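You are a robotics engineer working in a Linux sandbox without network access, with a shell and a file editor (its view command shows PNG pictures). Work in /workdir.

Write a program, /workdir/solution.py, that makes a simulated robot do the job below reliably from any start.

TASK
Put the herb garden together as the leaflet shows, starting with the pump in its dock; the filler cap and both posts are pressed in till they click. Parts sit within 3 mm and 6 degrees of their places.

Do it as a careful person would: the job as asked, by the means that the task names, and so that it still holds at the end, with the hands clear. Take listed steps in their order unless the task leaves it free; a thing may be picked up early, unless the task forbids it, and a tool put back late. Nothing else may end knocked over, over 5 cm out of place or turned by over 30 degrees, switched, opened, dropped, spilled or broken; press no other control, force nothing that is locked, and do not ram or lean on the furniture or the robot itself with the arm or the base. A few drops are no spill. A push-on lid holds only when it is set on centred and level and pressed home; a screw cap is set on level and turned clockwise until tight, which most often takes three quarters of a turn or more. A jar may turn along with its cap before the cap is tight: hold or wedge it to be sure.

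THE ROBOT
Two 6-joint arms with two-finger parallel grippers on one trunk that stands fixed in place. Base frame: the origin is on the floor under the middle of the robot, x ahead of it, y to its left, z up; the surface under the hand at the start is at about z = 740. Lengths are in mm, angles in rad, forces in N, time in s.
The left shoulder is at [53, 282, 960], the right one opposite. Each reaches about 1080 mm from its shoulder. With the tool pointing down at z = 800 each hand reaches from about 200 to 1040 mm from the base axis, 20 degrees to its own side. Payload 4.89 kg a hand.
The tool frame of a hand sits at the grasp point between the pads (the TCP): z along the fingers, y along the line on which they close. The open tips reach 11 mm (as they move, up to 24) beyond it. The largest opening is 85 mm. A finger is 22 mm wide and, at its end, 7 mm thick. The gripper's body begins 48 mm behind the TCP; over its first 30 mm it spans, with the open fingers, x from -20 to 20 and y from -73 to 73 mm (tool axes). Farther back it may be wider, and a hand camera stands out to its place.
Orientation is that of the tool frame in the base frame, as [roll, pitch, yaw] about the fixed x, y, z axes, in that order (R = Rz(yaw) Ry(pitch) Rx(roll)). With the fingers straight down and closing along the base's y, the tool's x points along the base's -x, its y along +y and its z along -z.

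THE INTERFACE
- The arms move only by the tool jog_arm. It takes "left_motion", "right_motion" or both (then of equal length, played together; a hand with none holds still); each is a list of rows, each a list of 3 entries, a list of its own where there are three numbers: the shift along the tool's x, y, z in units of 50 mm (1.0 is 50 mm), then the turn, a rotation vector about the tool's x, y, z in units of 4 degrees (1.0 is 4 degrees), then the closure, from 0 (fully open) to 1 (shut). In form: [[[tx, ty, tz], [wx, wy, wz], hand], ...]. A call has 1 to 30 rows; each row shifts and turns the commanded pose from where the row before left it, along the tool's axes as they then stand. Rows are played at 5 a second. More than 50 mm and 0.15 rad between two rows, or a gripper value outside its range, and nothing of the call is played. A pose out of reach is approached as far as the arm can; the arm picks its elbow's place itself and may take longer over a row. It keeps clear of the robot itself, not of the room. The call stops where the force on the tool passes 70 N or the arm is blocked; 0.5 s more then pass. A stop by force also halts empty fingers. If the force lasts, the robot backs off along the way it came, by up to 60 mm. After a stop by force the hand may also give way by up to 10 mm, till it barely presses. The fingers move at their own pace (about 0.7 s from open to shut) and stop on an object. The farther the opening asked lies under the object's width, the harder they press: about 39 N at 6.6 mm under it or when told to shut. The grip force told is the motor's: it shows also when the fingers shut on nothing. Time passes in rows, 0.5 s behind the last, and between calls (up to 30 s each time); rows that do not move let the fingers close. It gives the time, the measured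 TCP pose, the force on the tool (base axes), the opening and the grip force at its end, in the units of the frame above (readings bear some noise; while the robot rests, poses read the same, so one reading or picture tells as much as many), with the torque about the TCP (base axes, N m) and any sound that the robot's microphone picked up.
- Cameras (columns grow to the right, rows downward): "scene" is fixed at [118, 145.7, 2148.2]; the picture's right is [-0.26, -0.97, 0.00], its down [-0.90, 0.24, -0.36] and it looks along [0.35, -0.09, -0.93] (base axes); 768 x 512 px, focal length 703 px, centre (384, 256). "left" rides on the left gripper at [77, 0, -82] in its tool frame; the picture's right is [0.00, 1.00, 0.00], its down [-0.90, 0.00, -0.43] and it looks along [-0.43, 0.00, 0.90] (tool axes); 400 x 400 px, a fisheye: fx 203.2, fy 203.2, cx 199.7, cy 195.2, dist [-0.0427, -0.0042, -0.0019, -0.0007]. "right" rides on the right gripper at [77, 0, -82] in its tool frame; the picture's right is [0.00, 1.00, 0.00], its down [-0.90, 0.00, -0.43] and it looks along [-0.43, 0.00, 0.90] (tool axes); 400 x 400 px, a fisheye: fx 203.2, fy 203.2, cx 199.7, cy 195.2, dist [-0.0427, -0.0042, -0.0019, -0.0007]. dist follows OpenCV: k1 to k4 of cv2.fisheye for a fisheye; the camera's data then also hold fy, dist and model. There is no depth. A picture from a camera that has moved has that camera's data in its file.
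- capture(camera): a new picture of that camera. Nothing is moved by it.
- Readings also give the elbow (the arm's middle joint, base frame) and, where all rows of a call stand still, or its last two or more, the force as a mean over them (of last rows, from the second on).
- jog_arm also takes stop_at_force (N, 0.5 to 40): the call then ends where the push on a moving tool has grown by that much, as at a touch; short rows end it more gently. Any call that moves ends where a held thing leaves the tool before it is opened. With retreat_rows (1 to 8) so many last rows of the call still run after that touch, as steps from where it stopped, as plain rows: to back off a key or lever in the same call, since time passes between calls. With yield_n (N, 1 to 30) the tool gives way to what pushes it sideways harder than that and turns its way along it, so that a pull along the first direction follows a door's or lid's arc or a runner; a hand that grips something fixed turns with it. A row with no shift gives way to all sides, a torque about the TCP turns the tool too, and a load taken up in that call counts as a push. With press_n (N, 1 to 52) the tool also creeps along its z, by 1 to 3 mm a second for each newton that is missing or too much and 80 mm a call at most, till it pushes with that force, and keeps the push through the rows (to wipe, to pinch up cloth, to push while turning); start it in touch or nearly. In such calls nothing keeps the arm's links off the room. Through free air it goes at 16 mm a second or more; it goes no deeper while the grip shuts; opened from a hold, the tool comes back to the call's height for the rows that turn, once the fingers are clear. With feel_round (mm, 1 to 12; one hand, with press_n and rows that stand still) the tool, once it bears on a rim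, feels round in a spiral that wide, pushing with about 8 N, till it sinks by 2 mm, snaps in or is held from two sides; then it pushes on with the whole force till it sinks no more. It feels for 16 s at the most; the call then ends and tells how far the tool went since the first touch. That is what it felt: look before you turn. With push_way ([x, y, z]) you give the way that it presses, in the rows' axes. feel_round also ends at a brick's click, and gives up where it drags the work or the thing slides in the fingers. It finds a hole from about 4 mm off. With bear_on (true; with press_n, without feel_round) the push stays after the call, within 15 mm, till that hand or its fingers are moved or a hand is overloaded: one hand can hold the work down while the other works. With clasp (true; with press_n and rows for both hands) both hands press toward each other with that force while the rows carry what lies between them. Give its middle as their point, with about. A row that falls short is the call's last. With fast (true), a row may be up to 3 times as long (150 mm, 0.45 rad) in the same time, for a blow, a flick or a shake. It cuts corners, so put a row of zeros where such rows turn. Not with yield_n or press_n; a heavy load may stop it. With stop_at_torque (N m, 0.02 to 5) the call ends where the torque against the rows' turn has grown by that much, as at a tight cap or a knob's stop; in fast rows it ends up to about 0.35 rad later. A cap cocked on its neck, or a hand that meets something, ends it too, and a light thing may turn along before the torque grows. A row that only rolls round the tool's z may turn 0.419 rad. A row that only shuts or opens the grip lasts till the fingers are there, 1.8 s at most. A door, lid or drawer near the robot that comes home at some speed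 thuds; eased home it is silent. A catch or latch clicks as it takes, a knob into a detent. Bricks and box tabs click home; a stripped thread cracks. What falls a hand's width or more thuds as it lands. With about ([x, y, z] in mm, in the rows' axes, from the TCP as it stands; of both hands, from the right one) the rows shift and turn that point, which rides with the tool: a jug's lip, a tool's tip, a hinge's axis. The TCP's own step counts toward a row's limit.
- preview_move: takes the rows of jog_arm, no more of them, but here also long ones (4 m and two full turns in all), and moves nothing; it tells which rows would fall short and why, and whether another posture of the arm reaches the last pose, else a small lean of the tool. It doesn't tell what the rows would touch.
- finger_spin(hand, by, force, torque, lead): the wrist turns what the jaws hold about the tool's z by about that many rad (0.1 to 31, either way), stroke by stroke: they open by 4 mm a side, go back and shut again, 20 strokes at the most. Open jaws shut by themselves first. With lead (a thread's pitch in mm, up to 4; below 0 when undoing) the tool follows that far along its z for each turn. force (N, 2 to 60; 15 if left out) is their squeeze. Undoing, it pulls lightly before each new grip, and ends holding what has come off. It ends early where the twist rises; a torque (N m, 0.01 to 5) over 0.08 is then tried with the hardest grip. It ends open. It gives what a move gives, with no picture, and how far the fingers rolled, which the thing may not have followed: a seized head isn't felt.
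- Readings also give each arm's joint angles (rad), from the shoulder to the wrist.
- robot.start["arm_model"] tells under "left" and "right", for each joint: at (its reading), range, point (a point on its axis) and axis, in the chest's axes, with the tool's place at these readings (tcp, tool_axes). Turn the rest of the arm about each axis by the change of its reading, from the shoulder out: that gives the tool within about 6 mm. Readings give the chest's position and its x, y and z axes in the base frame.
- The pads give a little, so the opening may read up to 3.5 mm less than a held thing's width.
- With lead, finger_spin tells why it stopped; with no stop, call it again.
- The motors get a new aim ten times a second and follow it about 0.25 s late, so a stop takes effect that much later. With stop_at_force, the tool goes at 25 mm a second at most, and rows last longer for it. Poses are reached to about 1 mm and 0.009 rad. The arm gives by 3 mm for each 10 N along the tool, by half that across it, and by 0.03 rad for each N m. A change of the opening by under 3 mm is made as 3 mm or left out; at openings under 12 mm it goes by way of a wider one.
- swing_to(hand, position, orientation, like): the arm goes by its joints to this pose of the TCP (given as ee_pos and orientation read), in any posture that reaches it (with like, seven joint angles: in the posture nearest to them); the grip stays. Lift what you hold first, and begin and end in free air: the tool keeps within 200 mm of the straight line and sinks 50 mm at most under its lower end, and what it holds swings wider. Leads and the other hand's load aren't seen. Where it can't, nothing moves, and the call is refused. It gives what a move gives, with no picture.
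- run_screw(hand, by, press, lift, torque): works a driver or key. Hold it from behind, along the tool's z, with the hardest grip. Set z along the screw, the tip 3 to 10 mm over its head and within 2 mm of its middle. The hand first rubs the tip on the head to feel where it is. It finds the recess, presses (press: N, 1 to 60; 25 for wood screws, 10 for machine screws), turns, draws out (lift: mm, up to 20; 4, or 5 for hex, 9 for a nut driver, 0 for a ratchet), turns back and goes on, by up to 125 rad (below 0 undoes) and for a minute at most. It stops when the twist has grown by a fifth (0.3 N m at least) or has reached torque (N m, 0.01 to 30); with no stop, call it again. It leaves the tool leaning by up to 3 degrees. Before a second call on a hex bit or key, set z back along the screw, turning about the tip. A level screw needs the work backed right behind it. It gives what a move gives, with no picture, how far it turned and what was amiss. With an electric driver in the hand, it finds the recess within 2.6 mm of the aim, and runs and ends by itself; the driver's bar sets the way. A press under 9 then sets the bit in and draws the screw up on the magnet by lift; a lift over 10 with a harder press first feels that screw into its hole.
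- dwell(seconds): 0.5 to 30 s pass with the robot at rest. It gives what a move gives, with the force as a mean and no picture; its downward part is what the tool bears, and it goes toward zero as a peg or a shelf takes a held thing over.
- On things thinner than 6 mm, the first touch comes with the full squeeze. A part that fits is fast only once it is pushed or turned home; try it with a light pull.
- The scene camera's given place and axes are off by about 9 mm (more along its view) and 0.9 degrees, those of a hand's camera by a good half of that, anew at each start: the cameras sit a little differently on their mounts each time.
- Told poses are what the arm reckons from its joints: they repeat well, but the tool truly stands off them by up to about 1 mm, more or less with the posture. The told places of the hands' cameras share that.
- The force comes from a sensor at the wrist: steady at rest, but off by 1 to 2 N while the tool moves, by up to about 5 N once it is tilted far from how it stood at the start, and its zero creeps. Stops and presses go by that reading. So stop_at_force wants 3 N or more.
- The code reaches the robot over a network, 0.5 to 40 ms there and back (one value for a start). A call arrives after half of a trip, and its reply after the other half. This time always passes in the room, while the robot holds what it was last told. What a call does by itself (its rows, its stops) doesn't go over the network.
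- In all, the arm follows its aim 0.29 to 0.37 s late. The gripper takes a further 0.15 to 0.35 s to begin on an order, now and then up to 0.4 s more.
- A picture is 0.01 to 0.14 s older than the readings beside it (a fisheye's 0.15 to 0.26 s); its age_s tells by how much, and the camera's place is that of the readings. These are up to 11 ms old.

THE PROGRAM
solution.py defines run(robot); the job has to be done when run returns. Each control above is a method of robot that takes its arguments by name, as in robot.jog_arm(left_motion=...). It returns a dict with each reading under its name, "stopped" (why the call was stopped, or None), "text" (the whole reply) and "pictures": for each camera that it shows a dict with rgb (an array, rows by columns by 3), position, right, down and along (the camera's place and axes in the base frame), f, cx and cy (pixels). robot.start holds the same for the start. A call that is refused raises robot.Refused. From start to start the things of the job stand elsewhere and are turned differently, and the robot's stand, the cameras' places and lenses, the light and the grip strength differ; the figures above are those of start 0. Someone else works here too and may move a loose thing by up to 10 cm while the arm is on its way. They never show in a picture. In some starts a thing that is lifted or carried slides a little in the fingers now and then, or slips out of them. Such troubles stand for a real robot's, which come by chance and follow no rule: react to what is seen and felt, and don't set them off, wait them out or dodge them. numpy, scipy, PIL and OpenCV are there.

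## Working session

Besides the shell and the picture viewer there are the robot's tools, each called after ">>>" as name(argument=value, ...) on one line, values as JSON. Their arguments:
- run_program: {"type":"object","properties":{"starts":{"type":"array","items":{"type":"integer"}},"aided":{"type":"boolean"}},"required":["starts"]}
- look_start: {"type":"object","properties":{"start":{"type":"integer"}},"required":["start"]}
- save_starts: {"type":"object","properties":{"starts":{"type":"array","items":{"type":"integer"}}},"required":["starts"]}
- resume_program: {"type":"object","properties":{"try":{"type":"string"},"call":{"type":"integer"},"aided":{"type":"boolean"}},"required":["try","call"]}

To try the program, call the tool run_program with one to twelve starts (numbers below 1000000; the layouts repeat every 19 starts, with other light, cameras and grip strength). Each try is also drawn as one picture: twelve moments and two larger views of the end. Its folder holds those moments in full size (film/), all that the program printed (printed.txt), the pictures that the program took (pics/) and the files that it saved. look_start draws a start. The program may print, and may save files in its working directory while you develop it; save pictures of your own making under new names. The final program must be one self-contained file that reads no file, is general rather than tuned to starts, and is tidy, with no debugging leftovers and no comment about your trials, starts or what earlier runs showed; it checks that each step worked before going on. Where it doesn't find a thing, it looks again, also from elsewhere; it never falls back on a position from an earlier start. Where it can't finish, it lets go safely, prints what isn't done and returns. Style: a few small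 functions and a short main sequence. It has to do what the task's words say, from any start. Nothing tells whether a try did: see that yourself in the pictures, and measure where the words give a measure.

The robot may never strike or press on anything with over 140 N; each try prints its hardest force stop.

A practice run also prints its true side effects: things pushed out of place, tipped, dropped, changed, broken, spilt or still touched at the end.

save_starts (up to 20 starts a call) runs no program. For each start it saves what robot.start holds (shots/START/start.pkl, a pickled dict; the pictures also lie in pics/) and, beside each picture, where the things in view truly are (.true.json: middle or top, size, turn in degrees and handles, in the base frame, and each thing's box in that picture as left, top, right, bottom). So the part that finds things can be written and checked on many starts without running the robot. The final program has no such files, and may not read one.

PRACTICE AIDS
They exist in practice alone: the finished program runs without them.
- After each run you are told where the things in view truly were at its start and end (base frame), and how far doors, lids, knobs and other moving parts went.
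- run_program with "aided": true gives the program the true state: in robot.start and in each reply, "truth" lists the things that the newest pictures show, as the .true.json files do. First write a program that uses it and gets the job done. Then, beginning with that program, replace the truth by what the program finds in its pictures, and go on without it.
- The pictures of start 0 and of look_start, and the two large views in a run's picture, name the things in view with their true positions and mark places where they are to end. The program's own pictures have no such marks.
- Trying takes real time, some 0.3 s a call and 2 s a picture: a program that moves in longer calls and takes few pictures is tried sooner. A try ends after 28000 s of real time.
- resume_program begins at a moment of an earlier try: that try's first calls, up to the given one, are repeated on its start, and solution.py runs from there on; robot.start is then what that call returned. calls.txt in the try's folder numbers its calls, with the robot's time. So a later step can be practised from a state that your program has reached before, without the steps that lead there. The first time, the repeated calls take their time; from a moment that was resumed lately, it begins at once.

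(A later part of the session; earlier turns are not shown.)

```bash
cd /workdir; cat src/e_plan.py src/e_search.py
```

```text
# ---------------------------------------------------------------- planning

BLOCKED = 1000  # the cost from which a pose can't be taken


def outside(a, b):
    """The distance from a corner region, given the distances beyond its two sides; inside it is negative."""
    return np.sqrt(np.maximum(a, 0) ** 2 + np.maximum(b, 0) ** 2) + np.minimum(np.maximum(a, b), 0)


def beside(points, body):
    """How far the points, seen from above, lie outside the body."""
    x, y, length, width, _, corner = body
    return outside(abs(points[..., 0] - x) - (length - corner), abs(points[..., 1] - y) - (width - corner)) - corner


def clearances(things, centres, radii=0):
    """For each set of balls, the least distance to each of the things."""
    result, flat = [], centres.reshape(-1, 3).T.astype(np.float32)
    for thing in things:
        into = inv(thing.pose).astype(np.float32)
        local = (into[:3, :3] @ flat + into[:3, 3:]).T
        distances = [outside(beside(local, body), abs(local[:, 2] - body[4] / 2) - body[4] / 2) for body in thing.kind.bodies]
        result.append((np.min(distances, 0).reshape(centres.shape[:-1]) - radii).min(-1))
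    return np.stack(result, -1)


def risk(hand, poses, opening, things, comfort=4, load=np.zeros((0, 3)), travel=162):
    """How tight these tool poses are, in room, in reach and in the wrist's travel."""
    arm, spare, _, twist = hand.posture(poses)
    balls = np.vstack([gripper(opening), (83, 0, -95, 30), np.c_[load, np.zeros(len(load))]])
    centres = np.concatenate([carry(poses, balls[:, :3]), arm], 1)
    other = Thing(PARKED, frame(*hand.rest[:3, 3] * (1, -1, 1) - 20 * UP))
    room = clearances([*things, other], centres, np.r_[balls[:, 3], 45, 45, [58] * 8])
    cost = 20 * np.exp(-room.clip(0) / comfort).sum(1) + 20 * np.exp(-spare.clip(0) / 20) + (twist / 110) ** 2
    excess = np.max([1 - room.min(1), 4 - spare, abs(twist) - travel], 0)
    return cost + (excess > 0) * BLOCKED * (1 + excess / 10)


def lean(tools):
    return angle(tools[..., :3, 2], -UP)


def overhead(poses, kind):
    """The poses straight above these from which a hand travels with such a part."""
    return raised(poses, np.maximum(kind.entry + 30, 880 - poses[..., 2, 3]))


def withdrawn(poses, by):
    """The poses that far up along the way that leads out from between the fingers."""
    way = by * unit(UP - poses[..., 2:3, 1] * poses[..., :3, 1])
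    return frame(*way.T) @ poses


def work_risk(hand, poses, thing, opening, things):
    """The risk of gripping or releasing the thing at these tool poses and of rising from there."""
    above = risk(hand, overhead(poses, thing.kind), opening, things)
    if thing.fallen:
        above = np.maximum(above, risk(hand, withdrawn(poses, 45), opening, things))
    return risk(hand, poses, opening, things + [thing]) + above + lean(poses) / 5


@cache
def grasps(kind, grip):
    """Tool poses in the part's frame that have this grip on it; those of a row differ by one of the part's turns."""
    if grip.ends:
        yaw, roll = combinations(grip.yaws, (90, -90))
        poses = frame(*grip.at, grip.width / 2, yaw, 0, roll) @ frame(z=grip.tips + 11)
    else:
        righting = grip is not kind.grip
        yaw, pitch = combinations(grip.yaws, range(-170, 181, 10) if righting else range(-60, 61, 10))
        cos, sin = np.cos(np.radians(pitch)), np.sin(np.radians(pitch))
        corner = 11 * (abs(cos) + abs(sin))
        outward = righting * np.sign(sin.round(2)) * (corner + 2.5 - min(kind.grip.width, 32) / 2).clip(0)
        height = np.where(cos > -0.1, grip.tips + corner, 0.68 * kind.height - corner)
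        poses = frame(*grip.at, height, yaw) @ frame(outward, pitch=pitch)
    return frame(yaw=kind.turns) @ (poses @ DOWN @ frame(z=11 - tip(grip.width)))[:, None]


def release(hand, kind, grip, hold, goal, others):
    """The best tool pose in which a part, held like this, is at the goal."""
    tools, placed = goal @ frame(yaw=kind.turns) @ inv(hold), Thing(kind, goal)
    return tools[work_risk(hand, tools, placed, placed.opening(grip), others).argmin()]


class Site:
    """A part at some pose, with the cost of each grasp of each hand there."""

    def __init__(self, hands, thing, grips, others):
        self.kind, self.pose, self.costs = thing.kind, thing.pose, {}
        for grip in grips:
            tools, usual = thing.pose @ grasps(thing.kind, grip), grip is thing.kind.grip
            steep = (lean(tools) < 70) & (not (usual and thing.fallen))
            repeats = sum(10 * np.exp(-2 * norm(tools[..., :3, :3] - tool[:3, :3], axis=(2, 3))) for tool in thing.tried)
            for hand in hands:
                costs = np.full(steep.shape, float(BLOCKED))
                if steep.any():
                    costs[steep] = work_risk(hand, tools[steep], thing, thing.opening(grip), others)
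                self.costs[hand, grip] = costs + repeats + grip.doubt + 5 * (not usual)
        self.least = min(costs.min() for costs in self.costs.values())


@dataclass
class Way:
    """How a thing is taken, and where it goes."""
    cost: float = BLOCKED
    hand: Hand = None
    grip: Grip = None
    grasp: np.ndarray = None  # the tool's pose in the thing's frame
    goal: np.ndarray = None


def plan(start, end):
    """The best way from one site to another; it has no hand where there is none."""
    best = Way()
    for (hand, grip), costs in start.costs.items():
        crossing = 12 * (hand.out * start.pose[1, 3] < hand.out * end.pose[1, 3] - 50)
        totals = costs + end.costs[hand, grip].min(1, keepdims=True) + crossing
        if totals.min() < best.cost:
            best = Way(totals.min(), hand, grip, grasps(start.kind, grip).reshape(-1, 4, 4)[totals.argmin()], end.pose)
    return best


def journey(hands, thing, goal, spots, grips, others):
    """The first way of the easiest journey to the goal, which may lead by spots from the given groups."""
    start, end = (Site(hands, part, grips, others) for part in (thing, Thing(thing.kind, goal)))
    best, onward = plan(start, end), {end: 0}
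    for number, group in enumerate(spots):
        if best.cost <= max(start.least, 90 if number else 50):
            break
        for spot in group:
            site = Site(hands, Thing(thing.kind, spot), grips, others)
            settles = np.isclose(spot[2, 2], LEANING[2, 2])
            onward[site] = 60 if settles else min(np.hypot(plan(site, later).cost, cost) for later, cost in onward.items())
            way = plan(start, site)
            best = min(best, replace(way, cost=np.hypot(way.cost, onward[site]) + 10), key=lambda way: way.cost)
    return best


def viewpoint(hand, spot, distance, side, like, things):
    """A tool pose, turned much like the given one, whose camera sees the spot from about that far and from that side."""
    heading, slant = numbers(like @ DOWN)[3:5]
    yaw, pitch, aside, farther = combinations(range(-180, 180, 30), range(-40, 21, 10), (5, 15, 25, 35), (0, 20, 45, 80, 130))
    poses = frame(yaw=heading + yaw, pitch=pitch) @ DOWN
    cameras = poses @ hand.mount @ frame(roll=aside)
    poses[:, :3, 3] = spot - cameras[:, :3, 2] * (distance + farther[:, None]) - cameras[:, :3, 3]
    costs = 0.5 * angle(cameras[:, :3, 2], -side) + 0.1 * farther + 0.04 * abs(yaw) + 0.1 * abs(pitch - slant)
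    for count in (150, len(poses)):
        best = np.argsort(costs)[:count]
        totals = costs[best] + risk(hand, poses[best], 85, things, 10)
        if totals.min() < costs[best].max():
            break
    if totals.min() >= BLOCKED:
        raise Trouble(f'the {hand.side} camera has no free view')
    return poses[best[totals.argmin()]]


def detour(pose, size):
    """A random pose about that much nearer to the robot and, as often as not, upright."""
    x, y, z, yaw, pitch, roll = numbers(pose @ DOWN)
    back, aside, turn = RANDOM.normal(size=3) * size
    tilt = RANDOM.random() < 0.5 or not size
    return frame(x - abs(back), y + 0.7 * aside, z, yaw + turn / 8, pitch * tilt, roll * tilt) @ DOWN


def route(hand, target, things):
    """Two poses through which the hand and its load get to the target over whatever is in the way."""
    load = np.zeros((0, 3))
    if hand.held:
        points = hand.held.kind.shape[::8, :3]
        load = carry(hand.hold, np.vstack([points, points * (1, 1, 0)]))
    level, least, best = max(hand.aim[2, 3], target[2, 3]), np.inf, None
    trials = [(0, extra) for extra in (0, 25, 50, 75, 110, 150)] + [(size, RANDOM.uniform(0, 180)) for size in range(20, 300)]
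    for size, extra in trials:
        if least < max(0.03 * extra, size / 2):
            break
        stops = [raised(detour(end, size), level + extra - end[2, 3]) for end in (hand.aim, target)]
        path = np.array([hand.aim] + hand.path(stops + [target], 15))
        risks = risk(hand, path, max(hand.width, hand.opening), things, 10, load, 178)
        cost = (risks.mean() + risks[3:-3].max(initial=0)) / 2 + 0.03 * (size + extra)
        if cost < least and risks.max() < max(BLOCKED, risks[0] + 50):
            least, best = cost, stops
    if best is None:
        raise Trouble(f'the {hand.side} hand has no free way')
    return best


def touch(hands, points, things):
    """The cost, hand and tool poses with which shut finger tips rest on each of the points in turn."""
    yaw, pitch = combinations(range(0, 360, 15), range(-60, 61, 15))
    tools = frame(yaw=yaw, pitch=pitch) @ DOWN
    tools = tools @ frame(11 * np.clip(10 * tools[:, 2, 0], -1, 1), 0, -tip(0))
    poses = frame(*np.transpose(points))[:, None] @ tools
    costs = np.array([sum(risk(hand, stop, 0, things) for stop in [*poses, raised(poses[0], 40)]) + lean(tools) / 5 for hand in hands])
    which, best = np.unravel_index(costs.argmin(), costs.shape)
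    return costs.min(), hands[which], poses[:, best]
# ---------------------------------------------------------------- searching

SEEN, SURE = 0.42, 0.6  # the matches from which a part counts as seen, and as seen beyond doubt


def slack(kind, shift, height=0, tilt=0):
    """How far each of a pose's numbers may be off for such a part."""
    yaw = 0 if kind.round else max(shift / 2, tilt)
    return np.array([shift, shift, height, yaw, tilt, tilt])


def score(shape, pose, views):
    return match(shape, pose[None], views)[0]


def middle(kind, pose):
    return (pose @ frame(z=kind.height / 2))[:3, 3]


def offset(kind, pose, goal):
    """How far the part is from the goal, at its farthest point."""
    points = kind.shape[:, :3] * ((0, 0, 1) if kind.round else 1)
    return norm(carry(goal @ frame(yaw=kind.turns), points) - carry(pose, points), axis=-1).max(-1).min()


def apart(kind, pose, things):
    """Whether a part at this pose would stay out of the things."""
    core = carry(pose, np.linspace((0, 0, 0.3 * kind.height), (0, 0, 0.7 * kind.height), 5))
    return not things or clearances(things, core).min() > 0.4 * min(kind.size, kind.height / 2)


def search(kind, views, around, span, count=1, things=(), holders=()):
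    """Up to count poses, within the span (x, y) of the given one or in the holders, at which such a part stands level."""
    step = 12 if kind.size > 100 else 5
    turn = np.degrees(step / kind.size)
    turns = [0] if kind.round else np.arange(-(30 // turn), 30 // turn + 1) * turn
    x, y, yaw = combinations(*(np.arange(-half, half + 1, step) for half in span), turns)
    seeds = peaks(kind.shape, frame(x, y) @ around @ frame(yaw=yaw), views, 0.7 * step + 1, 2 * count + 3, kind.size + 10)
    poses = [fit(kind.shape, climb(kind.shape, pose, views, slack(kind, step / 2)), views, slack(kind, 3, 3 * (kind.size < 100)))
             for pose in [*seeds, *holders]]
    found = []
    for pose in sorted(poses, key=lambda pose: -score(kind.shape, pose, views) - 0.15 * any(gap(pose, at) < 6 for at in holders)):
        if score(kind.shape, pose, views) > SEEN and apart(kind, pose, [*things, *found]):
            found.append(Thing(kind, pose))
    return found[:count]


def resting(kind, poses, things):
    """The poses, raised or lowered till the part just touches what stands under it."""
    points = carry(poses, thinned(kind.shape, 60 + 20000 // len(poses))[:, :3])
    points = np.concatenate([points, poses[:, None, :3, 3]], 1)
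    corner = points.min((0, 1))
    cells = ((points - corner) / 3).round().astype(int)
    grid = corner + 3 * np.stack(np.indices((*cells.max((0, 1))[:2] + 1, 1)), -1)[:, :, 0]
    heights = np.full(grid.shape[:2], float(TABLE))
    for thing in things:
        for body in thing.kind.bodies if thing.pose[2, 2] > 0.98 else []:
            under = beside(carry(inv(thing.pose), grid), body) < 0
            heights[under] = heights[under].clip(thing.pose[2, 3] + body[4])
    return raised(poses, (heights[cells[..., 0], cells[..., 1]] - points[..., 2]).max(1))


def centred(kind, poses):
    """The poses of parts that have their middle at the given ones."""
    return poses @ frame(z=-kind.height / 2)


def scatter(kind, around, span, things, count):
    """Random poses in which a part that fell near the given one may have come to rest: standing, lying or leaning."""
    x, y, yaw = RANDOM.normal(size=(3, count)) * np.array([[span], [span], [15 if kind.size > 100 else 180]])
    tilt = np.choose(RANDOM.integers(6, size=count), [0, 90, 90, 180, *RANDOM.random((2, count)) * [[90], [180]]])
    toward = RANDOM.choice(kind.turns if kind.round else [0, 90, 180, 270], count)
    poses = frame(*middle(kind, around)) @ frame(x, y, 0, numbers(around)[3] + yaw + toward, tilt) @ frame(yaw=-toward)
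    poses = resting(kind, centred(kind, poses), things)
    return poses[poses[:, 2, 3] < TABLE + 250]


def turned_over(kind, pose):
    """Other poses about the same middle, in which the part may look much the same."""
    if not kind.round:
        centre = frame(z=kind.bodies[0][4] / 2)
        sides = frame(yaw=(0, 0, 0, 90, 180, 270), pitch=(0, 180, 90, 90, 90, 90))[:, None] @ frame(yaw=(0, 90))
        return pose @ centre @ np.vstack([*sides, frame(yaw=(30, 60, 120, 150))]) @ inv(centre)
    swung = frame(yaw=range(45, 360, 45)) @ frame(0, 0, 0, *numbers(pose)[3:])
    return centred(kind, frame(*middle(kind, pose)) @ np.vstack([swung, ANY_WAY]))


def likeliest(found):
    return max(found, key=lambda entry: entry[0])


def settled(kind, pose):
    """The pose turned about the part's middle, so that it has the lowest of its flat faces straight down."""
    axes = pose[:3, :3].T[2 * kind.round:]
    lowest = axes[abs(axes[:, 2]).argmax()]
    turn = frame()
    turn[:3, :3] = Rotation.align_vectors(UP * np.sign(lowest[2]), lowest)[0].as_matrix()
    return frame(*middle(kind, pose)) @ turn @ frame(*-middle(kind, pose)) @ pose


def refine(kind, pose, views):
    """The match and pose of a part that is roughly at the pose and may be tilted; it is taken as level if that fits as well."""
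    rough = climb(kind.shape, pose, views, slack(kind, 5, 5, 500 / max(kind.size, kind.height / 2, 40)))
    found = [(rough, -0.07), (fit(kind.shape, rough, views, slack(kind, 3, 3, 4)), 0)]
    level = settled(kind, rough)
    if np.trace(inv(level) @ rough) > 3.85:
        found.append((fit(kind.shape, level, views, np.r_[3, 3, 3, 3 * (abs(level[2, 2::-1]) > 0.5) * (not kind.round)]), 0.06))
    return likeliest([(score(kind.shape, pose, views) + bonus, pose) for pose, bonus in found])


def doubt(kind, pose, things):
    """What is taken off the match of a part that would not rest on anything at this pose."""
    nearby = resting(kind, frame(*combinations((-3, 0, 3), (-3, 0, 3))) @ pose, things)
    return 0.02 * np.clip(abs(nearby[:, 2, 3] - pose[2, 3]).min() - 2, 0, 8)


def hunt(kind, seeds, seats, views, things):
    """The match and pose of the likeliest part, from rough seeds and from seats that it may have fallen into."""
    def rated(poses):
        found = [refine(kind, pose, views) for pose in poses]
        return [(value - doubt(kind, pose, things), pose) for value, pose in found if apart(kind, pose, things)]

    alike = [thing for thing in things if thing.kind.grip and thing.kind.size < 100 and thing.kind.colour == kind.colour]
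    tank = next(thing for thing in things if thing.kind is TANK)
    views = [view.without([thing.points for thing in alike], tank.pose @ TANK_RIM) for view in views]
    found = rated(peaks(kind.shape, seeds, views, 5, 20, 12))
    if found:
        found += rated(turned_over(kind, likeliest(found)[1]))
    found += [entry for looks, seat in seats for entry in [refine(looks, seat, views)] if offset(kind, entry[1], seat) < 16]
    return likeliest([(0, None), *found])
```

```bash
cd /workdir; cat src/f_bench.py
```

```text
# ---------------------------------------------------------------- the work

PROBES = sorted(zip(*combinations(1.2 * np.arange(-3, 4), 1.2 * np.arange(-2, 3))), key=lambda p: np.hypot(0.8 * p[0], p[1]))[:17]


class Bench:
    """The hands and what they have seen of the work place."""

    def __init__(self, robot):
        self.robot = robot
        self.left, self.right = self.hands = Hand(robot, 'left'), Hand(robot, 'right')
        self.things, self.bases = [], {}
        self.before = None  # the fixed camera's picture from before the present step, once the work place is explored
        self.fresh = False  # whether nothing has been put in since the garden was last looked over

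    def obstacles(self, *left_out):
        return [thing for thing in self.things if thing.lost is None and thing not in left_out]

    def hazards(self, *left_out):
        """The obstacles, and the lost things where they may have come to rest: on a seat, or under where they were lost."""
        things, maybe = self.obstacles(*left_out), []
        for thing in self.things:
            if thing.lost is not None:
                seats = [self.seat(step) for step in self.open_steps()[:1] if step.kind is thing.kind]
                maybe += [Thing(thing.kind, raised(pose, 25)) for pose in [*seats, *resting(thing.kind, thing.lost[None], things)]]
        return things + maybe

    def open_steps(self):
        return [step for step in STEPS if not any(thing.step is step for thing in self.things)]

    def mate(self, step):
        return self.bases[step.base].pose @ step.place

    def seat(self, step):
        return raised(self.mate(step), step.height)

    def park(self, hand):
        if gap(hand.aim, hand.rest) > 10:
            hand.move(*route(hand, hand.rest, self.hazards()), hand.rest)

    def travel(self, hand, *stops):
        """Brings the other hand out of the way and this one through the stops."""
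        self.park(self.left if hand is self.right else self.right)
        hand.move(*route(hand, stops[0], self.hazards(hand.held)), *stops)

    def overview(self):
        """A picture of the fixed camera, with both hands out of the way."""
        for hand in self.hands:
            self.park(hand)
        return self.robot.capture(camera='scene')['pictures']['scene']

    def look_from(self, hand, x, y, z, yaw):
        """A view from this place, or from the nearest one toward the hand's rest that is free."""
        poses = frame(*np.linspace((x, y, z), hand.rest[:3, 3], 30).T, yaw) @ DOWN
        hand.opening = 85
        self.travel(hand, poses[np.argmin(risk(hand, poses, 85, self.obstacles(), 10).clip(12))])
        return hand.look()

    def look_at(self, hand, spot, distance, side=UP, like=DOWN):
        hand.opening = 85
        self.travel(hand, viewpoint(hand, spot, distance, side, like, self.hazards()))
        return hand.look()

    def look_around(self, spot, distance, screens=()):
        """Views of the spot from three sides, by the nearer hand, and steeper where the screens are in the way."""
        hand, views = self.left if spot[1] > self.bases[ROOM].pose[1, 3] else self.right, []
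        for yaw in RANDOM.uniform(-30, 30) + np.array([60, 180, 300]):
            sides = frame(yaw=yaw, pitch=(28, 16, 4))[:, :3, 2]
            sights = spot + sides[:, None] * np.arange(25, 120, 4)[:, None]
            room = clearances(screens, sights).min(1) if screens else np.zeros(3)
            views.append(self.look_at(hand, spot, distance, sides[np.argmax(room.clip(None, 16) + (4, 2, 0))]))
        return views

    def locate(self, hand, kind, shape, pose, tool):
        """The pose of a shape that is expected at the given one, from a close view; None where it is not there."""
        size, points = abs(shape[:, :2]).max(), carry(pose, shape[:, :3])
        view = self.look_at(hand, np.r_[points.mean(0)[:2], points[:, 2].max()], max(125, 1.3 * size), like=tool)
        long_part = shape is kind.shape and size > 100
        found = fit(shape, pose, [view], slack(kind, 2, 2 * long_part, 1 * long_part))
        return found if score(shape, found, [view]) > SEEN else None

    # ------------------------------------------------------------ taking stock

    def calibrate(self, hand, thing, height):
        """Finds how the camera really sits on the hand, from views of a large part."""
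        spots = [(thing.pose @ frame(along))[:2, 3] for along in (60, 0, -60)]
        yaws, mount = (-100, 5, 100) if hand is self.left else (-90, 15, 110), hand.mount
        views = [self.look_from(hand, *spot, height, yaw) for spot, yaw in zip(spots, yaws)]
        views.append(self.look_from(hand, *spots[1], height + 100, -20 * hand.out))
        pose = fit(thing.kind.shape, thing.pose, views, slack(thing.kind, 8), (6, 6, 10, 0.6, 0.6, 0.6), (14, 9, 6, 4, 2.5, 1.5, 1.5))
        if score(thing.kind.shape, pose, views) < SEEN:
            hand.mount = mount
            raise Trouble(f'the {hand.side} camera does not see the {thing.kind.name} clearly')
        thing.pose = pose
        return views

    def survey(self, hand, x, y):
        """Finds the tray near this place and the parts on and about it."""
        height, wanted, views = 1010 if hand is self.left else 950, LOOSE_PARTS[hand.side], []
        for spots in ([(-110, -30, 0), (0, -10, 60), (90, -30, -25)], [(110, 20, 20), (-20, 50, -60), (-170, 30, 30)]):
            views += [self.look_from(hand, x + dx, y + hand.out * dy, height, hand.out * yaw) for dx, dy, yaw in spots]
            trays, found = search(TRAYS[hand.side], views, frame(x, y, TABLE), (120, 120)), []
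            holders = [tray.pose @ place for tray in trays for place in tray.kind.holders]
            for kind, count in wanted.items():
                found += search(kind, views, frame(x, y, TRAY), (260, 210), count, self.things + found, holders * kind.round)
            if trays and sum(score(thing.kind.shape, thing.pose, views) > SURE for thing in found) == sum(wanted.values()):
                break
        for thing in found:
            on_tray = all(beside(carry(inv(tray.pose), thing.pose[None, :3, 3]), tray.kind.bodies[0]) < 0 for tray in trays)
            thing.pose[2, 3] = TRAY if on_tray else TABLE
            thing.pose = fit(thing.kind.shape, thing.pose, views, slack(thing.kind, 3))
        for kind, count in wanted.items():
            missing = count - sum(thing.kind is kind for thing in found)
            found += [Thing(kind, frame(x, y, TRAY), lost=frame(x, y, TRAY)) for _ in range(missing)]
        self.things += found + trays

    def explore(self):
        """Finds the tank and the deck, calibrates both cameras on them and surveys the trays."""
        self.right.move(self.right.rest)
        views = []
        for x, y in ((700, 150), (820, 250), (600, 50), (600, 350)):
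            self.left.move(frame(x, y, 1060) @ DOWN)
            views.append(self.left.look())
            decks = search(DECK, views, frame(780, 250, TRAY), (220, 250))
            tanks = search(TANK, views, frame(820, 0, TABLE, -90), (220, 220))
            if decks and tanks:
                break
        else:
            raise Trouble('the tank or the deck was not found')
        behind = tanks[0].pose @ frame(0, 183, roll=-27.5)
        tank, deck, room, leaflet = self.things = [*tanks, *decks, Thing(ROOM, raised(tanks[0].pose, -TABLE)), Thing(LEAFLET, behind)]
        self.bases = {thing.kind: thing for thing in self.things}
        self.calibrate(self.left, deck, 870)
        tank.pose = fit(TANK.shape, tank.pose, views, slack(TANK, 8), reaches=(9, 6, 4, 2.5))
        room.pose = raised(tank.pose, -TABLE)
        self.left.gains = balance(views, carry(tank.pose, TANK_FLOOR))
        self.survey(self.left, *deck.pose[:2, 3] + (0, 140))
        views = self.calibrate(self.right, tank, 890)
        self.right.gains = balance(views, carry(tank.pose, TANK_FLOOR))
        leaflet.pose = fit(LEAFLET.shape, climb(LEAFLET.shape, behind, views, np.array([35, 35, 0, 4, 2, 1])), views, slack(LEAFLET, 6, 0, 2))
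        self.survey(self.right, *tank.pose[:2, 3] + (-20, -330))
        self.before = self.overview()

    def inspect(self):
        """Finds the garden anew and checks that the parts on top are still in their seats."""
        seated = [thing for thing in self.things if thing.step]
        base = self.bases[DECK if self.bases[DECK].step else TANK]
        outline = Kind(base.kind.name, PLATE if base.step else TANK.shape, base.kind.bodies)
        views = self.look_around(base.pose[:3, 3], 280)
        found = search(outline, views, base.pose, (120, 120), holders=[base.pose])
        if not found:
            if any(thing.kind.size > 100 for thing in self.things if thing.lost is not None):
                return  # a large part may be covering it
            raise Trouble(f'the {base.kind.name} was not found')
        shift = found[0].pose @ inv(base.pose)
        for thing in [self.bases[TANK], *seated]:
            thing.pose = shift @ thing.pose
        for thing in seated:
            if thing.kind in (PUMP, DOME) and thing.step.base is base.kind:  # the other parts sit too deep to be knocked out
                shape = thing.step.looks.shape
                pose = fit(shape, thing.pose, views, slack(thing.kind, 2))
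                if gap(pose, thing.pose) > 4 or max(score(shape, pose, [view]) for view in views) < SEEN:
                    thing.step, thing.lost = None, thing.pose

    def examine(self, kind, pose, seats):
        """The match and pose of a part that seems to be at about this pose, from close views."""
        others = self.obstacles()
        self.things.append(Thing(kind, pose))
        try:
            views = self.look_around(middle(kind, pose), max(150, 1.4 * kind.size, kind.height), others)
        finally:
            self.things.pop()
        return hunt(kind, np.vstack([[pose], scatter(kind, pose, 6, others, 6000)]), seats, views, others)

    def leads(self, thing):
        """The poses near which a lost thing may be, by what has changed on the table."""
        spots = changes(self.before, self.overview(), TRAY + 30)
        x, y, _ = carry(inv(self.bases[ROOM].pose), spots).T
        shifts = (spots - middle(thing.kind, thing.lost))[(abs(x) < 620) & (abs(y) < 300)]
        return [frame(*shift) @ thing.lost for shift in sorted(shifts, key=norm)[:3]]

    def find(self, thing):
        """Looks for a lost thing: where something has changed, about where it was lost and about where it last stood."""
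        kind, others, best = thing.kind, self.obstacles(), (SEEN, None)
        seats = [(kind, thing.pose)] + [(step.looks, self.seat(step)) for step in self.open_steps() if step.kind is kind]
        searches = [(near, 50, 260) for near in [*self.leads(thing), thing.lost]] + [(thing.lost, 140, 400), (thing.pose, 140, 400)]
        for near, span, distance in searches:
            views = self.look_around(np.r_[middle(kind, near)[:2], TRAY + 30], distance)
            value, pose = hunt(kind, scatter(kind, near, span, others, 60000), seats, views, others)
            if value > 0.8 * SEEN:
                best = likeliest([best, self.examine(kind, pose, seats)])
            if best[0] > SURE:
                break
        if best[1] is None:
            raise Trouble(f'the {kind.name} was not found')
        thing.pose, thing.lost, thing.examined = best[1], None, True

    def take_stock(self):
        if self.before:
            self.inspect()
        else:
            self.explore()
        for thing in [thing for thing in self.things if thing.lost is not None]:
            self.find(thing)
        self.fresh = True

    # ------------------------------------------------------------ handling

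    def take(self, thing, way):
        """Grips the thing and lifts it."""
        kind, hand, grasp = thing.kind, way.hand, way.grasp
        pose = self.locate(hand, kind, kind.shape, thing.pose, thing.pose @ grasp)
        if pose is not None and gap(pose, thing.pose) < 6:
            thing.pose = pose
        elif not thing.examined:
            thing.lost = thing.pose
            raise Trouble(f'the {kind.name} is not where it was')
        tool = thing.pose @ grasp
        thing.tried.append(tool)
        hand.opening = opening = thing.opening(way.grip)
        above = withdrawn(tool, headroom(thing, tool, opening))
        self.travel(hand, raised(above, 20), above)
        thing.lost, thing.examined = thing.pose, False
        if hand.creep(tool, 4, 5) and gap(hand.pose, tool) > 3:
            raise Trouble(f'the fingers met something beside the {kind.name}')
        hand.grip(0)
        if not 0.7 * way.grip.width < hand.width < opening - 5:
            raise Trouble(f'the fingers did not get the {kind.name}')
        x, _, z, _, pitch, _ = numbers(inv(hand.pose) @ tool)
        hand.held, hand.hold, hand.span = thing, frame(x, 0, z, pitch=pitch) @ inv(grasp), hand.width
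        thing.lost = None
        hand.move(overhead(hand.aim, kind))

    def lower(self, hand, target, play):
        """Lowers what is held to the target; where it lands on a rim, tries again a little aside."""
        kind, heading = hand.held.kind, frame(yaw=numbers(target)[3])
        height = kind.entry + 8
        for x, y in PROBES:
            aim = frame(*(heading @ frame(x, y))[:3, 3]) @ target
            hand.move(raised(hand.aim, target[2, 3] + height - hand.aim[2, 3]), raised(aim, height))
            error = (aim @ hand.hold - hand.pose @ hand.hold)[:2, 3]
            hand.creep(frame(*error * (norm(error) > 0.5), -7) @ aim, 1.5, 9)
            height = hand.pose[2, 3] - target[2, 3]
            if height < play or hand.clicked:
                return
            height += min(kind.entry, 14) + 2
        raise Trouble(f'the {kind.name} does not go into its seat')

    def put(self, way, goal, into_seat):
        """Sets the held thing down at the goal and lets go; gives the tool's pose there."""
        hand = way.hand
        thing, kind = hand.held, hand.held.kind
        target = release(hand, kind, way.grip, hand.hold, goal, self.obstacles(thing))
        self.travel(hand, overhead(target, kind), raised(target, kind.entry + 15))
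        hand.clicked = False
        self.lower(hand, target, kind.play if into_seat else np.inf)
        if into_seat and kind.clicks and not hand.clicked:
            hand.creep(raised(hand.aim, -20), 1.5, 25)
        thing.pose, thing.tried, hand.held = target @ hand.hold, [], None
        hand.grip(thing.opening(way.grip))
        hand.move(withdrawn(hand.aim, headroom(thing, hand.aim, hand.opening) + 15))
        return target

    def push_home(self, thing, goal):
        """Presses on the thing's top with the shut finger tips, and checks by touch that it is home."""
        kind = thing.kind
        top = np.r_[middle(kind, thing.pose)[:2], goal[2, 3] + kind.height]
        cost, hand, (target,) = touch(self.hands, [top], self.obstacles(thing))
        if cost < BLOCKED:
            hand.opening, hand.clicked = 0, False
            self.travel(hand, raised(target, 40), raised(target, 15))
            hand.creep(raised(target, -5 - kind.push / 2), 1, kind.push)
            home = hand.clicked or abs(hand.pose[2, 3] - target[2, 3]) < 3
            hand.move(raised(target, 40))
        if cost >= BLOCKED or not home:
            thing.lost = thing.pose
            raise Trouble(f'the {kind.name} does not go home')

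    def drags(self, thing):
        """Ways to drag the thing, or a flat part next to it, with the finger tips: the part, its new pose and the finger tips' way."""
        beside_it = [other for other in self.obstacles(thing) if other.kind is BAR and clearances([other], thing.points) < 25]
        for part in [thing] * (thing.fallen or not thing.kind.round) + beside_it:
            kind, others = part.kind, self.obstacles(part)
            points = carry(raised(part.pose, 4), kind.shape[:, :3])
            axis = part.pose[:3, 2 if part.fallen else 0]
            for turn, length in zip(*combinations(HALF_TURN if kind.round else range(0, 360, 45), (30, 60, 100))):
                shift = frame(yaw=turn)[:3, :3] @ unit(axis * (1, 1, 0)) * length
                room = clearances(others, points + np.linspace(0, shift, 8)[:, None])
                if (room >= room[0].clip(None, 1) - 1).all():
                    top = middle(kind, part.pose) + UP * (points[:, 2].max() - 4 - middle(kind, part.pose)[2]) * 0.8
                    yield part, frame(*shift) @ part.pose, [top, top + shift]

    def free(self, thing):
        """Makes room about a thing that can't be gripped, and tells whether there was a way to."""
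        least, best = BLOCKED, None
        for part, pose, points in self.drags(thing):
            cost, hand, tools = touch(self.hands, points, self.obstacles(part, thing))
            if cost < least:
                others = self.obstacles(part, thing) + [Thing(part.kind, pose)] * (part is not thing)
                moved = Thing(thing.kind, pose if part is thing else thing.pose)
                cost += Site(self.hands, moved, [thing.kind.grip, *thing.kind.righting], others).least + gap(pose, part.pose) / 5
                if cost < least:
                    least, best = cost, (part, pose, hand, tools)
        if best:
            part, pose, hand, (start, end) = best
            hand.opening = 0
            self.travel(hand, raised(start, 50), raised(start, 25))
            thing.lost, part.lost = thing.pose, pose
            if hand.creep(raised(start, -15), 1.5, 4):
                hand.play(hand.path([end @ inv(start) @ hand.aim], 4), press_n=4, push_way=list(-hand.aim[2, :3]))
            hand.move(raised(hand.aim, 50))
        return bool(best)

    def spots(self, thing, rest):
        """Free places before the tank where the thing can rest like this."""
        kind, others = thing.kind, self.obstacles(thing)
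        x, yaw = combinations((0, -70, 70), (0, 90, 180, 270) if abs(rest[2, 2]) < 0.9 else (0,) if kind.round else (0, 90))
        poses = resting(kind, centred(kind, self.bases[ROOM].pose @ frame(x, -150, TABLE, yaw) @ rest), [])
        return [pose for pose in poses
                if clearances(others, carry(raised(pose, 3), kind.shape[:, :3])).min() > 2 and offset(kind, thing.pose, pose) > 10]

    def next_way(self, thing, goal):
        """The way to the goal or to a free spot from which that is easier, by the usual grip if it will do."""
        kind, others = thing.kind, self.obstacles(thing)
        spots = [self.spots(thing, rest) for rest in kind.rests]
        way = journey(self.hands, thing, goal, spots[:1], [kind.grip], others)
        if way.cost > 120 and kind.righting:
            way = journey(self.hands, thing, goal, spots, [kind.grip, *kind.righting], others)
        if not way.hand:
            thing.stuck += 1
            if not self.free(thing):
                thing.lost = thing.pose
            raise Trouble(f'no hand could bring the {kind.name} to its seat')
        return way

    def approach(self, thing, goal):
        """Sets the thing down on the way as often as it takes, and gives the last way, which leads to the goal."""
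        for _ in range(5):
            way = self.next_way(thing, goal)
            if way.goal is goal:
                return way
            self.take(thing, way)
            self.put(way, way.goal, False)
            if way.grip is not thing.kind.grip:
                thing.lost = thing.pose
                self.find(thing)
        raise Trouble(f'the {thing.kind.name} could not be turned the right way')

    def bring(self, thing, step):
        """Brings the thing into the step's seat, and tells whether it clicked."""
        kind, goal = thing.kind, self.seat(step)
        way = self.approach(thing, goal)
        hand, tool = way.hand, release(way.hand, kind, way.grip, inv(way.grasp), goal, self.obstacles(thing))
        mate = self.locate(hand, kind, step.mate, self.mate(step), tool)
        if mate is not None:
            goal = raised(mate, step.height)
        elif not self.fresh:
            raise Trouble(f'the seat of the {kind.name} does not show')
        self.take(thing, way)
        tool = self.put(way, goal, True)
        if not kind.push:
            pose = self.locate(hand, step.looks, step.looks.shape, thing.pose, tool)
            if pose is None or offset(kind, pose, goal) > 4:
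                thing.lost = thing.pose
                raise Trouble(f'the {kind.name} does not sit right')
            thing.pose = pose
        return hand.clicked

    def install(self, step):
        """Does one step of the leaflet with the loose part that suits best."""
        kind, goal, self.before = step.kind, self.seat(step), self.overview()
        loose = [thing for thing in self.things if thing.kind is kind and not thing.step]
        thing = min(loose, key=lambda thing: (gap(thing.pose, goal) > 20, thing.stuck, thing.pose[2, 2] > 0.99, thing.pose[0, 3]))
        clicked = offset(kind, thing.pose, goal) > 4 and self.bring(thing, step)
        if kind.push and not clicked:
            self.push_home(thing, goal)
        thing.step, self.fresh = step, False
        if kind is DECK:
            thing.pose = frame(*numbers(thing.pose)[:2], goal[2, 3], numbers(thing.pose)[3])
            self.calibrate(self.right, thing, 900)

    def let_go(self, hand):
        """Puts what the hand holds back where it came from, and gets the hand clear."""
        thing = hand.held
        if thing:
            with suppress(Trouble):
                hand.move(overhead(hand.aim, thing.kind))
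                self.travel(hand, overhead(thing.tried[-1], thing.kind), raised(thing.tried[-1], thing.kind.entry + 15))
            with suppress(Trouble):
                hand.creep(raised(hand.aim, TABLE - hand.aim[2, 3]), 3, 8)
            thing.lost, hand.held = hand.pose @ hand.hold, None
        if gap(hand.aim, hand.rest) > 10:
            with suppress(Trouble):
                hand.grip(max(hand.opening, hand.width + 10))
                hand.move(raised(hand.aim, max(60, 900 - hand.aim[2, 3])))


def headroom(thing, tool, opening):
    """How far the tool has to rise for the finger tips to be clear above the thing."""
    top = carry(thing.pose, thing.kind.shape[:, :3] * (1, 1, thing.kind.height / thing.kind.shape[:, 2].max()))[:, 2].max()
    balls = gripper(opening)
    return top + 12 - (carry(tool, balls[:, :3])[:, 2] - balls[:, 3]).min()


def run(robot):
    bench, setbacks = Bench(robot), Counter()
    while setbacks.total() < 30 and setbacks[len(bench.open_steps())] < 8:
        try:
            bench.take_stock()
            for step in bench.open_steps():
                bench.install(step)
            break
        except Trouble as trouble:
            print(f'Looking again, as {trouble}.')
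            setbacks[len(bench.open_steps())] += 1
            for hand in bench.hands:
                bench.let_go(hand)
    for hand in bench.hands:
        with suppress(Trouble):
            bench.park(hand)
    for step in bench.open_steps():
        print(f'Not done: the {step.kind.name} is not in its place.')
```

```bash
cd /workdir; cat dev/trace.py dev/mk.sh dev/y2.py dev/y1.py dev/ed.py dev/dr.py
```

```text
# ======== development tracing (not part of the final program)
import pickle, time, traceback, sys, glob, os
_NM={'pump':'water pump','light bar':'light bar','filler cap':'filler cap','float stick':'float stick','pellet':'peat pellet','basket':'grow basket','dome':'sprout dome','deck':'grow deck'}
_KINDS={k.name:k for k in (TANK,ROOM,LEAFLET,PUMP,DECK,BASKET,PELLET,DOME,CAP,FLOAT,POST,BAR)}; _KINDS.update(TRAYS); _KN={v:k for k,v in _KINDS.items()}; _KINDS['table, leaflet and freezer']=ROOM
_T0=time.time(); _CAP=5000; _LOG=[]; _SCENES=[]; _STATES=[]; _TXT=open('trace.txt','w'); _B=[]; _START=int(__import__('re').search(r'start(\d+)',os.getcwd())[1])
np.set_printoptions(precision=1,suppress=True,linewidth=220)
def _say(*a): print(*a,file=_TXT,flush=True)
def _true(reply,kind,p):
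    c=[t for t in reply.get('truth') or [] if t['name']==_NM.get(kind.name)]
    return min(c,key=lambda t:norm(np.array(t['centre'])-p)) if c else None
def _err(reply,kind,pose):
    mid=(pose@frame(z=kind.height/2))[:3,3]; t=_true(reply,kind,mid)
    return '-' if t is None else f"true-est {np.array(t['centre'])-mid} tilt {t['tilt']}"+('' if kind.round else f" yaw {(t['yaw']-numbers(pose)[3]+90)%180-90:.1f}")
def _caller():
    f=sys._getframe(2); n=[]
    while f and len(n)<3:
        if not f.f_code.co_name.startswith(('_','<')): n.append(f.f_code.co_name)
        f=f.f_back
    return '/'.join(n[::-1])
def _things(s): return [(_KN[t.kind],t.pose.copy(),t.step and _ALL.index(t.step),t.lost) for t in s.things]
def _pose(k,p): return f'{(p@frame(z=k.height/2))[:3,3]} tilt {angle(p[:3,2],UP):.0f}'
_ALL=list(STEPS); _CALLS=[0]; _LAST=[{}]; _STEP=[None]
def _wrap():
    play,look,read=Hand.play,Hand.look,Hand.read
    def _play(s,poses,**k):
        held=s.held; t0=s.reply['t']
        if time.time()-_T0>_CAP: raise KeyboardInterrupt
        try: return play(s,poses,**k)
        finally:
            _CALLS[0]+=s.reply['t']!=t0; r=s.reply['stopped']; _LAST[0]=s.reply
            r0=r and ('touch' if 'changed by as much' in r else r[:200])
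            _say(f"  #{_CALLS[0]} t{s.reply['t']:.0f} {s.side[0]} {_caller()} n{len(poses)} {numbers(s.pose@DOWN)} lag{(s.pose-poses[-1])[:3,3]} w{s.width:.1f} F{s.force}",(f'HELD {(s.pose@s.hold)[:3,3]} '+_err(s.reply,held.kind,s.pose@s.hold)) if held else '',('STOP '+r0) if r else '',f"HEARD {s.reply['heard']}" if s.reply.get('heard') else '')
    def _look(s):
        r=s.robot.capture(camera=s.side); _CALLS[0]+=1; pic=r['pictures'][s.side]; _LAST[0]=r
        _LOG.append(dict(name=_caller(),call=_CALLS[0],side=s.side,pic=pic,pose=s.pose,width=s.width,truth=r.get('truth'),mount=s.mount,things=_things(_B[0]),step=_STEP[0]))
        _say(f'  #{_CALLS[0]} pic {len(_LOG)-1}'); _B[0]._view=View(s,pic); return _B[0]._view
    Hand.play,Hand.look=_play,_look
    def after(name,note):
        f=getattr(Bench,name)
        def _g(s,*a,**k):
            try: r=f(s,*a,**k)
            except Trouble as e:
                if not hasattr(e,'said'): _say('TROUBLE',name,e); e.said=1
                raise
            _say(name.upper(),note(s,r,*a)); return r
        setattr(Bench,name,_g)
    init=Bench.__init__
    def _init(s,r):
        if r.start['t']>0: r.start['pictures']=pickle.load(open('/workdir/shots/0/start.pkl','rb'))['pictures']
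        init(s,r); _B.append(s); s._t0=r.start['t']; s._m=[h.mount for h in s.hands]
    Bench.__init__=_init
    g=globals(); fit0,refine0=g['fit'],g['hunt']; last=[None]; fits=[]
    def _fit(*a,**k): last[0]=fit0(*a,**k); return last[0]
    def _hunt(kind,*a):
        r=refine0(kind,*a); fits.append(r); _say('HUNT',f'{r[0]:.2f}',r[1] is not None and _pose(kind,r[1])); return r
    g['fit'],g['hunt']=_fit,_hunt
    after('calibrate',lambda s,r,h,t,*a:f"{h.side} {np.round(numbers(inv(s._m[s.hands.index(h)])@h.mount),2).tolist()} {np.round(numbers(t.pose),2).tolist()} "+_err(_LAST[0],t.kind,t.pose))
    after('survey',lambda s,r,h,*a:'\n    '.join(['']+[f'{t.kind.name} {numbers(t.pose)[:4]} '+('LOST' if t.lost is not None else _err(_LAST[0],t.kind,t.pose)) for t in s.things if t.kind in LOOSE_PARTS[h.side] or t.kind is TRAYS[h.side]]))
    def _conf(s,r,hand,kind,shape,pose,tool):
        q=last[0]; _LOG[-1]['confirm']=(kind.name,shape is kind.shape,pose,q)
        return f"{kind.name} {'part' if shape is kind.shape else 'mate'} {numbers(q)[:4]} moved {(numbers(q)-numbers(pose))} m{score(shape,q,[s._view]):.2f} "+(_err(_LAST[0],kind,q) if shape is kind.shape else '')
    after('locate',_conf)
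    after('lower',lambda s,r,h,t,*a:f'{h.held.kind.name} foot-goal {(h.pose@h.hold-t@h.hold)[:3,3]}')
    ov=Bench.overview
    def _ov(s):
        r=s._after=ov(s); _CALLS[0]+=1; return r
    Bench.overview=_ov
    def _leads(s,r,t):
        _SCENES.append((s.before,s._after,t.kind.name,t.lost,[middle(t.kind,p) for p in r])); return f"{len(_SCENES)-1} {[middle(t.kind,p)[:2] for p in r]}"
    after('leads',_leads)
    after('push_home',lambda s,r,*a:''); after('free',lambda s,r,*a:r)
    def _found(s,r,t):
        o=f"{t.kind.name} {_pose(t.kind,t.pose)} m{max(f[0] for f in fits if f[1] is not None and gap(f[1],t.pose)<.01):.2f} {_err(_LAST[0],t.kind,t.pose)}"; fits.clear(); return o
    after('find',_found)
    after('inspect',lambda s,r:f"{numbers(s.bases[TANK].pose)[:4]} lost {[t.kind.name for t in s.things if t.lost is not None]}")
    after('take',lambda s,r,t,w:f"{t.kind.name} w{w.grip.width} {w.hand.side} pitch {np.degrees(np.arccos(np.clip(-w.grasp[2,2],-1,1))):.0f} plan {w.cost:.0f}")
    after('install',lambda s,r,step:step.kind.name); after('explore',lambda s,r:'')
    inst=Bench.install
    def _inst(s,step):
        _STEP[0]=_ALL.index(step)
        if _STEP[0]>getattr(s,'_until',max(_DROPS.get(_START,[99]))): raise KeyboardInterrupt
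        _STATES.append(dict(call=_CALLS[0],t=max(h.reply['t'] for h in s.hands),step=_STEP[0],things=_things(s),hands=[(h.aim,h.opening,h.mount) for h in s.hands],gains=[h.gains for h in s.hands],before=s.before))
        _say(f'STEP {_STEP[0]} {step.kind.name} at call {_CALLS[0]}'); return inst(s,step)
    stock=Bench.take_stock; tries=Counter()
    def _stock(s):   # practice: give a hopeless part up and go on with the rest
        tries[_STEP[0]]+=1
        if _START in _DROPS and _STEP[0] is not None and tries[_STEP[0]]>5 and _ALL[_STEP[0]] in s.open_steps() and _STEP[0]!=1:
            i=_STEP[0]; gone=[i]+([j for j in(i+4,i+8) if j<14] if 2<=i<10 else [18] if i in(16,17) else [])
            _say('TROUBLE SKIPPED',gone)
            for j in gone:
                if _ALL[j] in STEPS: STEPS.remove(_ALL[j])
            for t in s.things:
                if t.lost is not None or t.fallen:
                    import copy; k=copy.copy(t.kind); _KN[k]=_KN[t.kind]; t.kind,t.lost=k,None
        return stock(s)
    Bench.take_stock=_stock
    Bench.install=_inst
    ex=Bench.explore
    def _ex(s):
        t=s.left.reply['t']
        if not s._t0: return ex(s)
        st=min((x for f in glob.glob(f'/workdir/runs/*_start{_START}/states.pkl') for x in pickle.load(open(f,'rb'))),key=lambda x:abs(x['t']-s._t0))
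        s.things=[Thing(_KINDS[k],p,None if i is None else _ALL[i],l) for k,p,i,l in st['things']]; _CALLS[0]=st['call']
        s.bases={t.kind:t for t in s.things if t.kind in (TANK,DECK,ROOM)}; s.before=st.get('before') or s.overview()
        for h,(a,o,m) in zip(s.hands,st['hands']): h.aim,h.opening,h.mount=a,o,m
        for h,g in zip(s.hands,st.get('gains',[])): h.gains=g
        for x in s.things:
            if x.fallen and x.lost is None: x.lost=x.pose
        s._until=st['step']+_MORE
        _say('RESUMED',st['step'],st['t'],t)
    Bench.explore=_ex
    travel=Bench.travel; drops={k:list(v) for k,v in _DROPS.get(_START,{}).items()}; origin={}; put=Bench.put; seat=[False]
    def _put(s,way,goal,into): 
        seat[0]=into; return put(s,way,goal,into)
    Bench.put=_put
    def _travel(s,hand,*stops):
        i=_STEP[0]
        if hand.held and seat[0] and drops.get(i):   # practice: let go on the way
            seat[0]=False; tries[i]=0; f=drops[i].pop(0); thing=hand.held
            if i in origin and origin[i][0] is hand:
                back=overhead(release(hand,thing.kind,thing.kind.grip,hand.hold,origin[i][1],s.obstacles(thing)),thing.kind)
                with suppress(Trouble): travel(s,hand,back)
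                if not hand.held: raise Trouble('it slipped out of the fingers')
            origin.setdefault(i,(hand,thing.pose))
            poses=hand.path([*route(hand,stops[0],s.obstacles(hand.held)),*stops],25); k=max(1,int(len(poses)*f)); poses+=[poses[-1]]*2
            if k>4: hand.play(poses[:k-4][-30:]) if k<=34 else (hand.play(poses[:k-34]),hand.play(poses[k-34:k-4]))
            if k>4: hand.play([poses[k-5]]*2)
            rows=poses[max(k-4,0):k+2]; out=[]; aim=hand.aim; hand.held=None
            for i,p in enumerate(rows):
                d=inv(aim)@p; aim=p
                out.append([list(d[:3,3]/50),list(Rotation.from_matrix(d[:3,:3]).as_rotvec(degrees=True)/4),1 if i<len(rows)-4 else 1-(hand.span+12)/85])
            hand.read(hand.robot.jog_arm(**{hand.side+'_motion':out})); _CALLS[0]+=1; hand.aim=hand.pose; hand.opening=hand.span+12
            thing.lost=hand.pose@hand.hold; raise Trouble(f'the {thing.kind.name} was let go for practice')
        return travel(s,hand,*stops)
    Bench.travel=_travel
_run=run; _print=print; print=lambda *a,**k:_print(*a,**{"file":_TXT,"flush":True,**k})
def run(robot):
    t0=time.time(); _wrap()
    try: _run(robot)
    except KeyboardInterrupt: pass
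    except Exception: _say(traceback.format_exc()); _print("EXC",traceback.format_exc()[-120:])
    if _B: _say('OPEN',[_ALL.index(s) for s in _B[0].open_steps()])
    pickle.dump(_LOG,open('log.pkl','wb')); pickle.dump(_SCENES,open('scenes.pkl','wb')); pickle.dump(_STATES,open('states.pkl','wb')); _say('real',time.time()-t0,'cpu',time.process_time())
#!/bin/bash
# dev/mk.sh final | dev/mk.sh [steps to go on after a resumed one] ; practice drops come from dev/drops.py
cd /workdir; python - "$@" <<'Q'
import glob,sys
s='\n'.join(open(f).read() for f in sorted(glob.glob('src/*.py')))
if 'final' not in sys.argv: s=s.replace('] < 8:','] < 8+4*(_START in _DROPS):')
if 'final' not in sys.argv: s+=open('dev/trace.py').read()+f'_MORE={(sys.argv[1:] or [0])[0]}\n'+open('dev/drops.py').read()
open('solution.py','w').write(s); compile(s,'s','exec'); print(len(s.split('\n')),'lines')
Q
exec(open('/workdir/dev/off.py').read())
# y2.py RUN:n ... : the close views of the n-th FIND of a run, with the found pose drawn in
import re
ims=[]
for a in sys.argv[1:]:
    d,n=a.split(':'); L=runlog(d); pics=[]; k=0
    for l in open(f'/workdir/runs/{d}/trace.txt'):
        m=re.search(r' pic (\d+)',l)
        if m: pics.append(int(m[1]))
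        if l.startswith('FIND'):
            if k==int(n): break
            k+=1
    name=l[5:l.index(' [')]; kind=KINDS[name]; c=np.array(l.split('[')[1].split(']')[0].split(),float); j=pics[-1]
    nxt=L[j+1]['things'] if j+1<len(L) else []
    pose=min((p for kk,p,_,_ in nxt if kk==name),key=lambda p:norm(middle(kind,p)-c))
    for i in pics[-3:]:
        v=L[i]['view']; im=crop(v,c,max(55,kind.height*.75,kind.size*1.2),210,[(kind.shape,pose)]); cv2.putText(im,f"{i} {score(kind.shape,pose,[v]):.2f}",(2,12),0,.4,(255,255,0),1); ims.append(im)
save('/tmp/a.png',grid(ims,6))
exec(open('/workdir/dev/off.py').read())
_K={k.name:k for k in (TANK,ROOM,LEAFLET,PUMP,DECK,BASKET,PELLET,DOME,CAP,FLOAT,POST,BAR)}; _K.update(TRAYS); _K['table, leaflet and freezer']=ROOM
class Rb: pass
def bench_at(d,i):
    l=pickle.load(open(f'/workdir/runs/{d}/log.pkl','rb'))[i]; rb=Rb(); rb.start=pickle.load(open('/workdir/shots/0/start.pkl','rb')); b=Bench(rb)
    b.things=[Thing(_K[k],p,None if s is None else STEPS[s],lo) for k,p,s,lo in l['things']]; b.bases={t.kind:t for t in b.things if t.kind in(TANK,DECK,ROOM)}
    return b
def bench_step(d,step,k=0):
    st=[x for x in pickle.load(open(f'/workdir/runs/{d}/states.pkl','rb')) if x['step']==step][k]; rb=Rb(); rb.start=pickle.load(open('/workdir/shots/0/start.pkl','rb')); b=Bench(rb)
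    b.things=[Thing(_K[k],p,None if s is None else STEPS[s],lo) for k,p,s,lo in st['things']]; b.bases={t.kind:t for t in b.things if t.kind in(TANK,DECK,ROOM)}
    for h,(a,o,m) in zip(b.hands,st['hands']): h.aim=h.pose=a; h.opening,h.mount=o,m
    b.call=st['call']; return b
def sub(f,a,b):
    f=F.get(f,f); s=open(f).read(); assert s.count(a)==1,(f,a,s.count(a)); open(f,'w').write(s.replace(a,b))
def between(f,a,b,new):
    f=F.get(f,f); s=open(f).read(); i=s.index(a); j=s.index(b,i) if b else len(s); open(f,'w').write(s[:i]+new+s[j:])
F=dict(a='src/a_frames.py',v='src/b_vision.py',h='src/c_hand.py',k='src/d_kit.py',p='src/e_plan.py',s='src/e_search.py',b='src/f_bench.py',t='dev/trace.py')
import sys,re,glob
# dr.py RUN : one line per troubled step with finds, takes and troubles
for d in [g for a in sys.argv[1:] for g in sorted(glob.glob(f'/workdir/runs/{a}' if 'start' in a else f'/workdir/runs/{a}_*'))]:
    print('==',d.split('/')[-1]); cur=None; items=[]; pic=0; nf=0
    def flush():
        if any(i.startswith('!') and i[1:5] not in ('OPEN','real') for i in items): print(f'{cur}:',' '.join(items)[:2500].replace('h h','hh').replace('h h','hh').replace('!DROP','\n   DROP'))
    for l in open(d+'/trace.txt'):
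        m=re.search(r' pic (\d+)',l); pic=m[1] if m else pic
        if l.startswith('STEP'):
            s=' '.join(l.split()[1:3])
            if s!=cur: flush(); cur=s; items=[]
        elif l.startswith('TROUBLE'):
            t=re.sub(r'^TROUBLE \w+ (the )?','',l.strip()) if 'SKIP' not in l else 'SKIP'
            items.append('!DROP' if 'practice' in t else '!'+t[:60]+';')
        elif l.startswith('FIND'):
            m=re.match(r'FIND (.*?) \[(.*?)\] tilt (\d+) m([\d.]+) (true-est \[(.*?)\] tilt (\d+))?',l)
            e=f" e{sum(float(x)**2 for x in m[6].split())**.5:.0f}/{m[7]}°" if m[5] else ''
            items.append(f"F{nf}({m[1][:4]} {','.join(str(round(float(x))) for x in m[2].split())} {m[3]}° m{m[4]}{e})"); nf+=1
        elif l.startswith('TAKE'): w=l.split(); items.append(f'{w[-5][0]}{w[-3]}{w[-6]}')
        elif l.startswith('HUNT'): items.append('h')
        elif l.startswith('FREE'): items.append(l.strip())
        elif l.startswith('INSTALL'): items.append('OK')
        elif l.startswith(('Traceback','OPEN','real')): items.append('!'+l.strip()[:40])
    flush()
```

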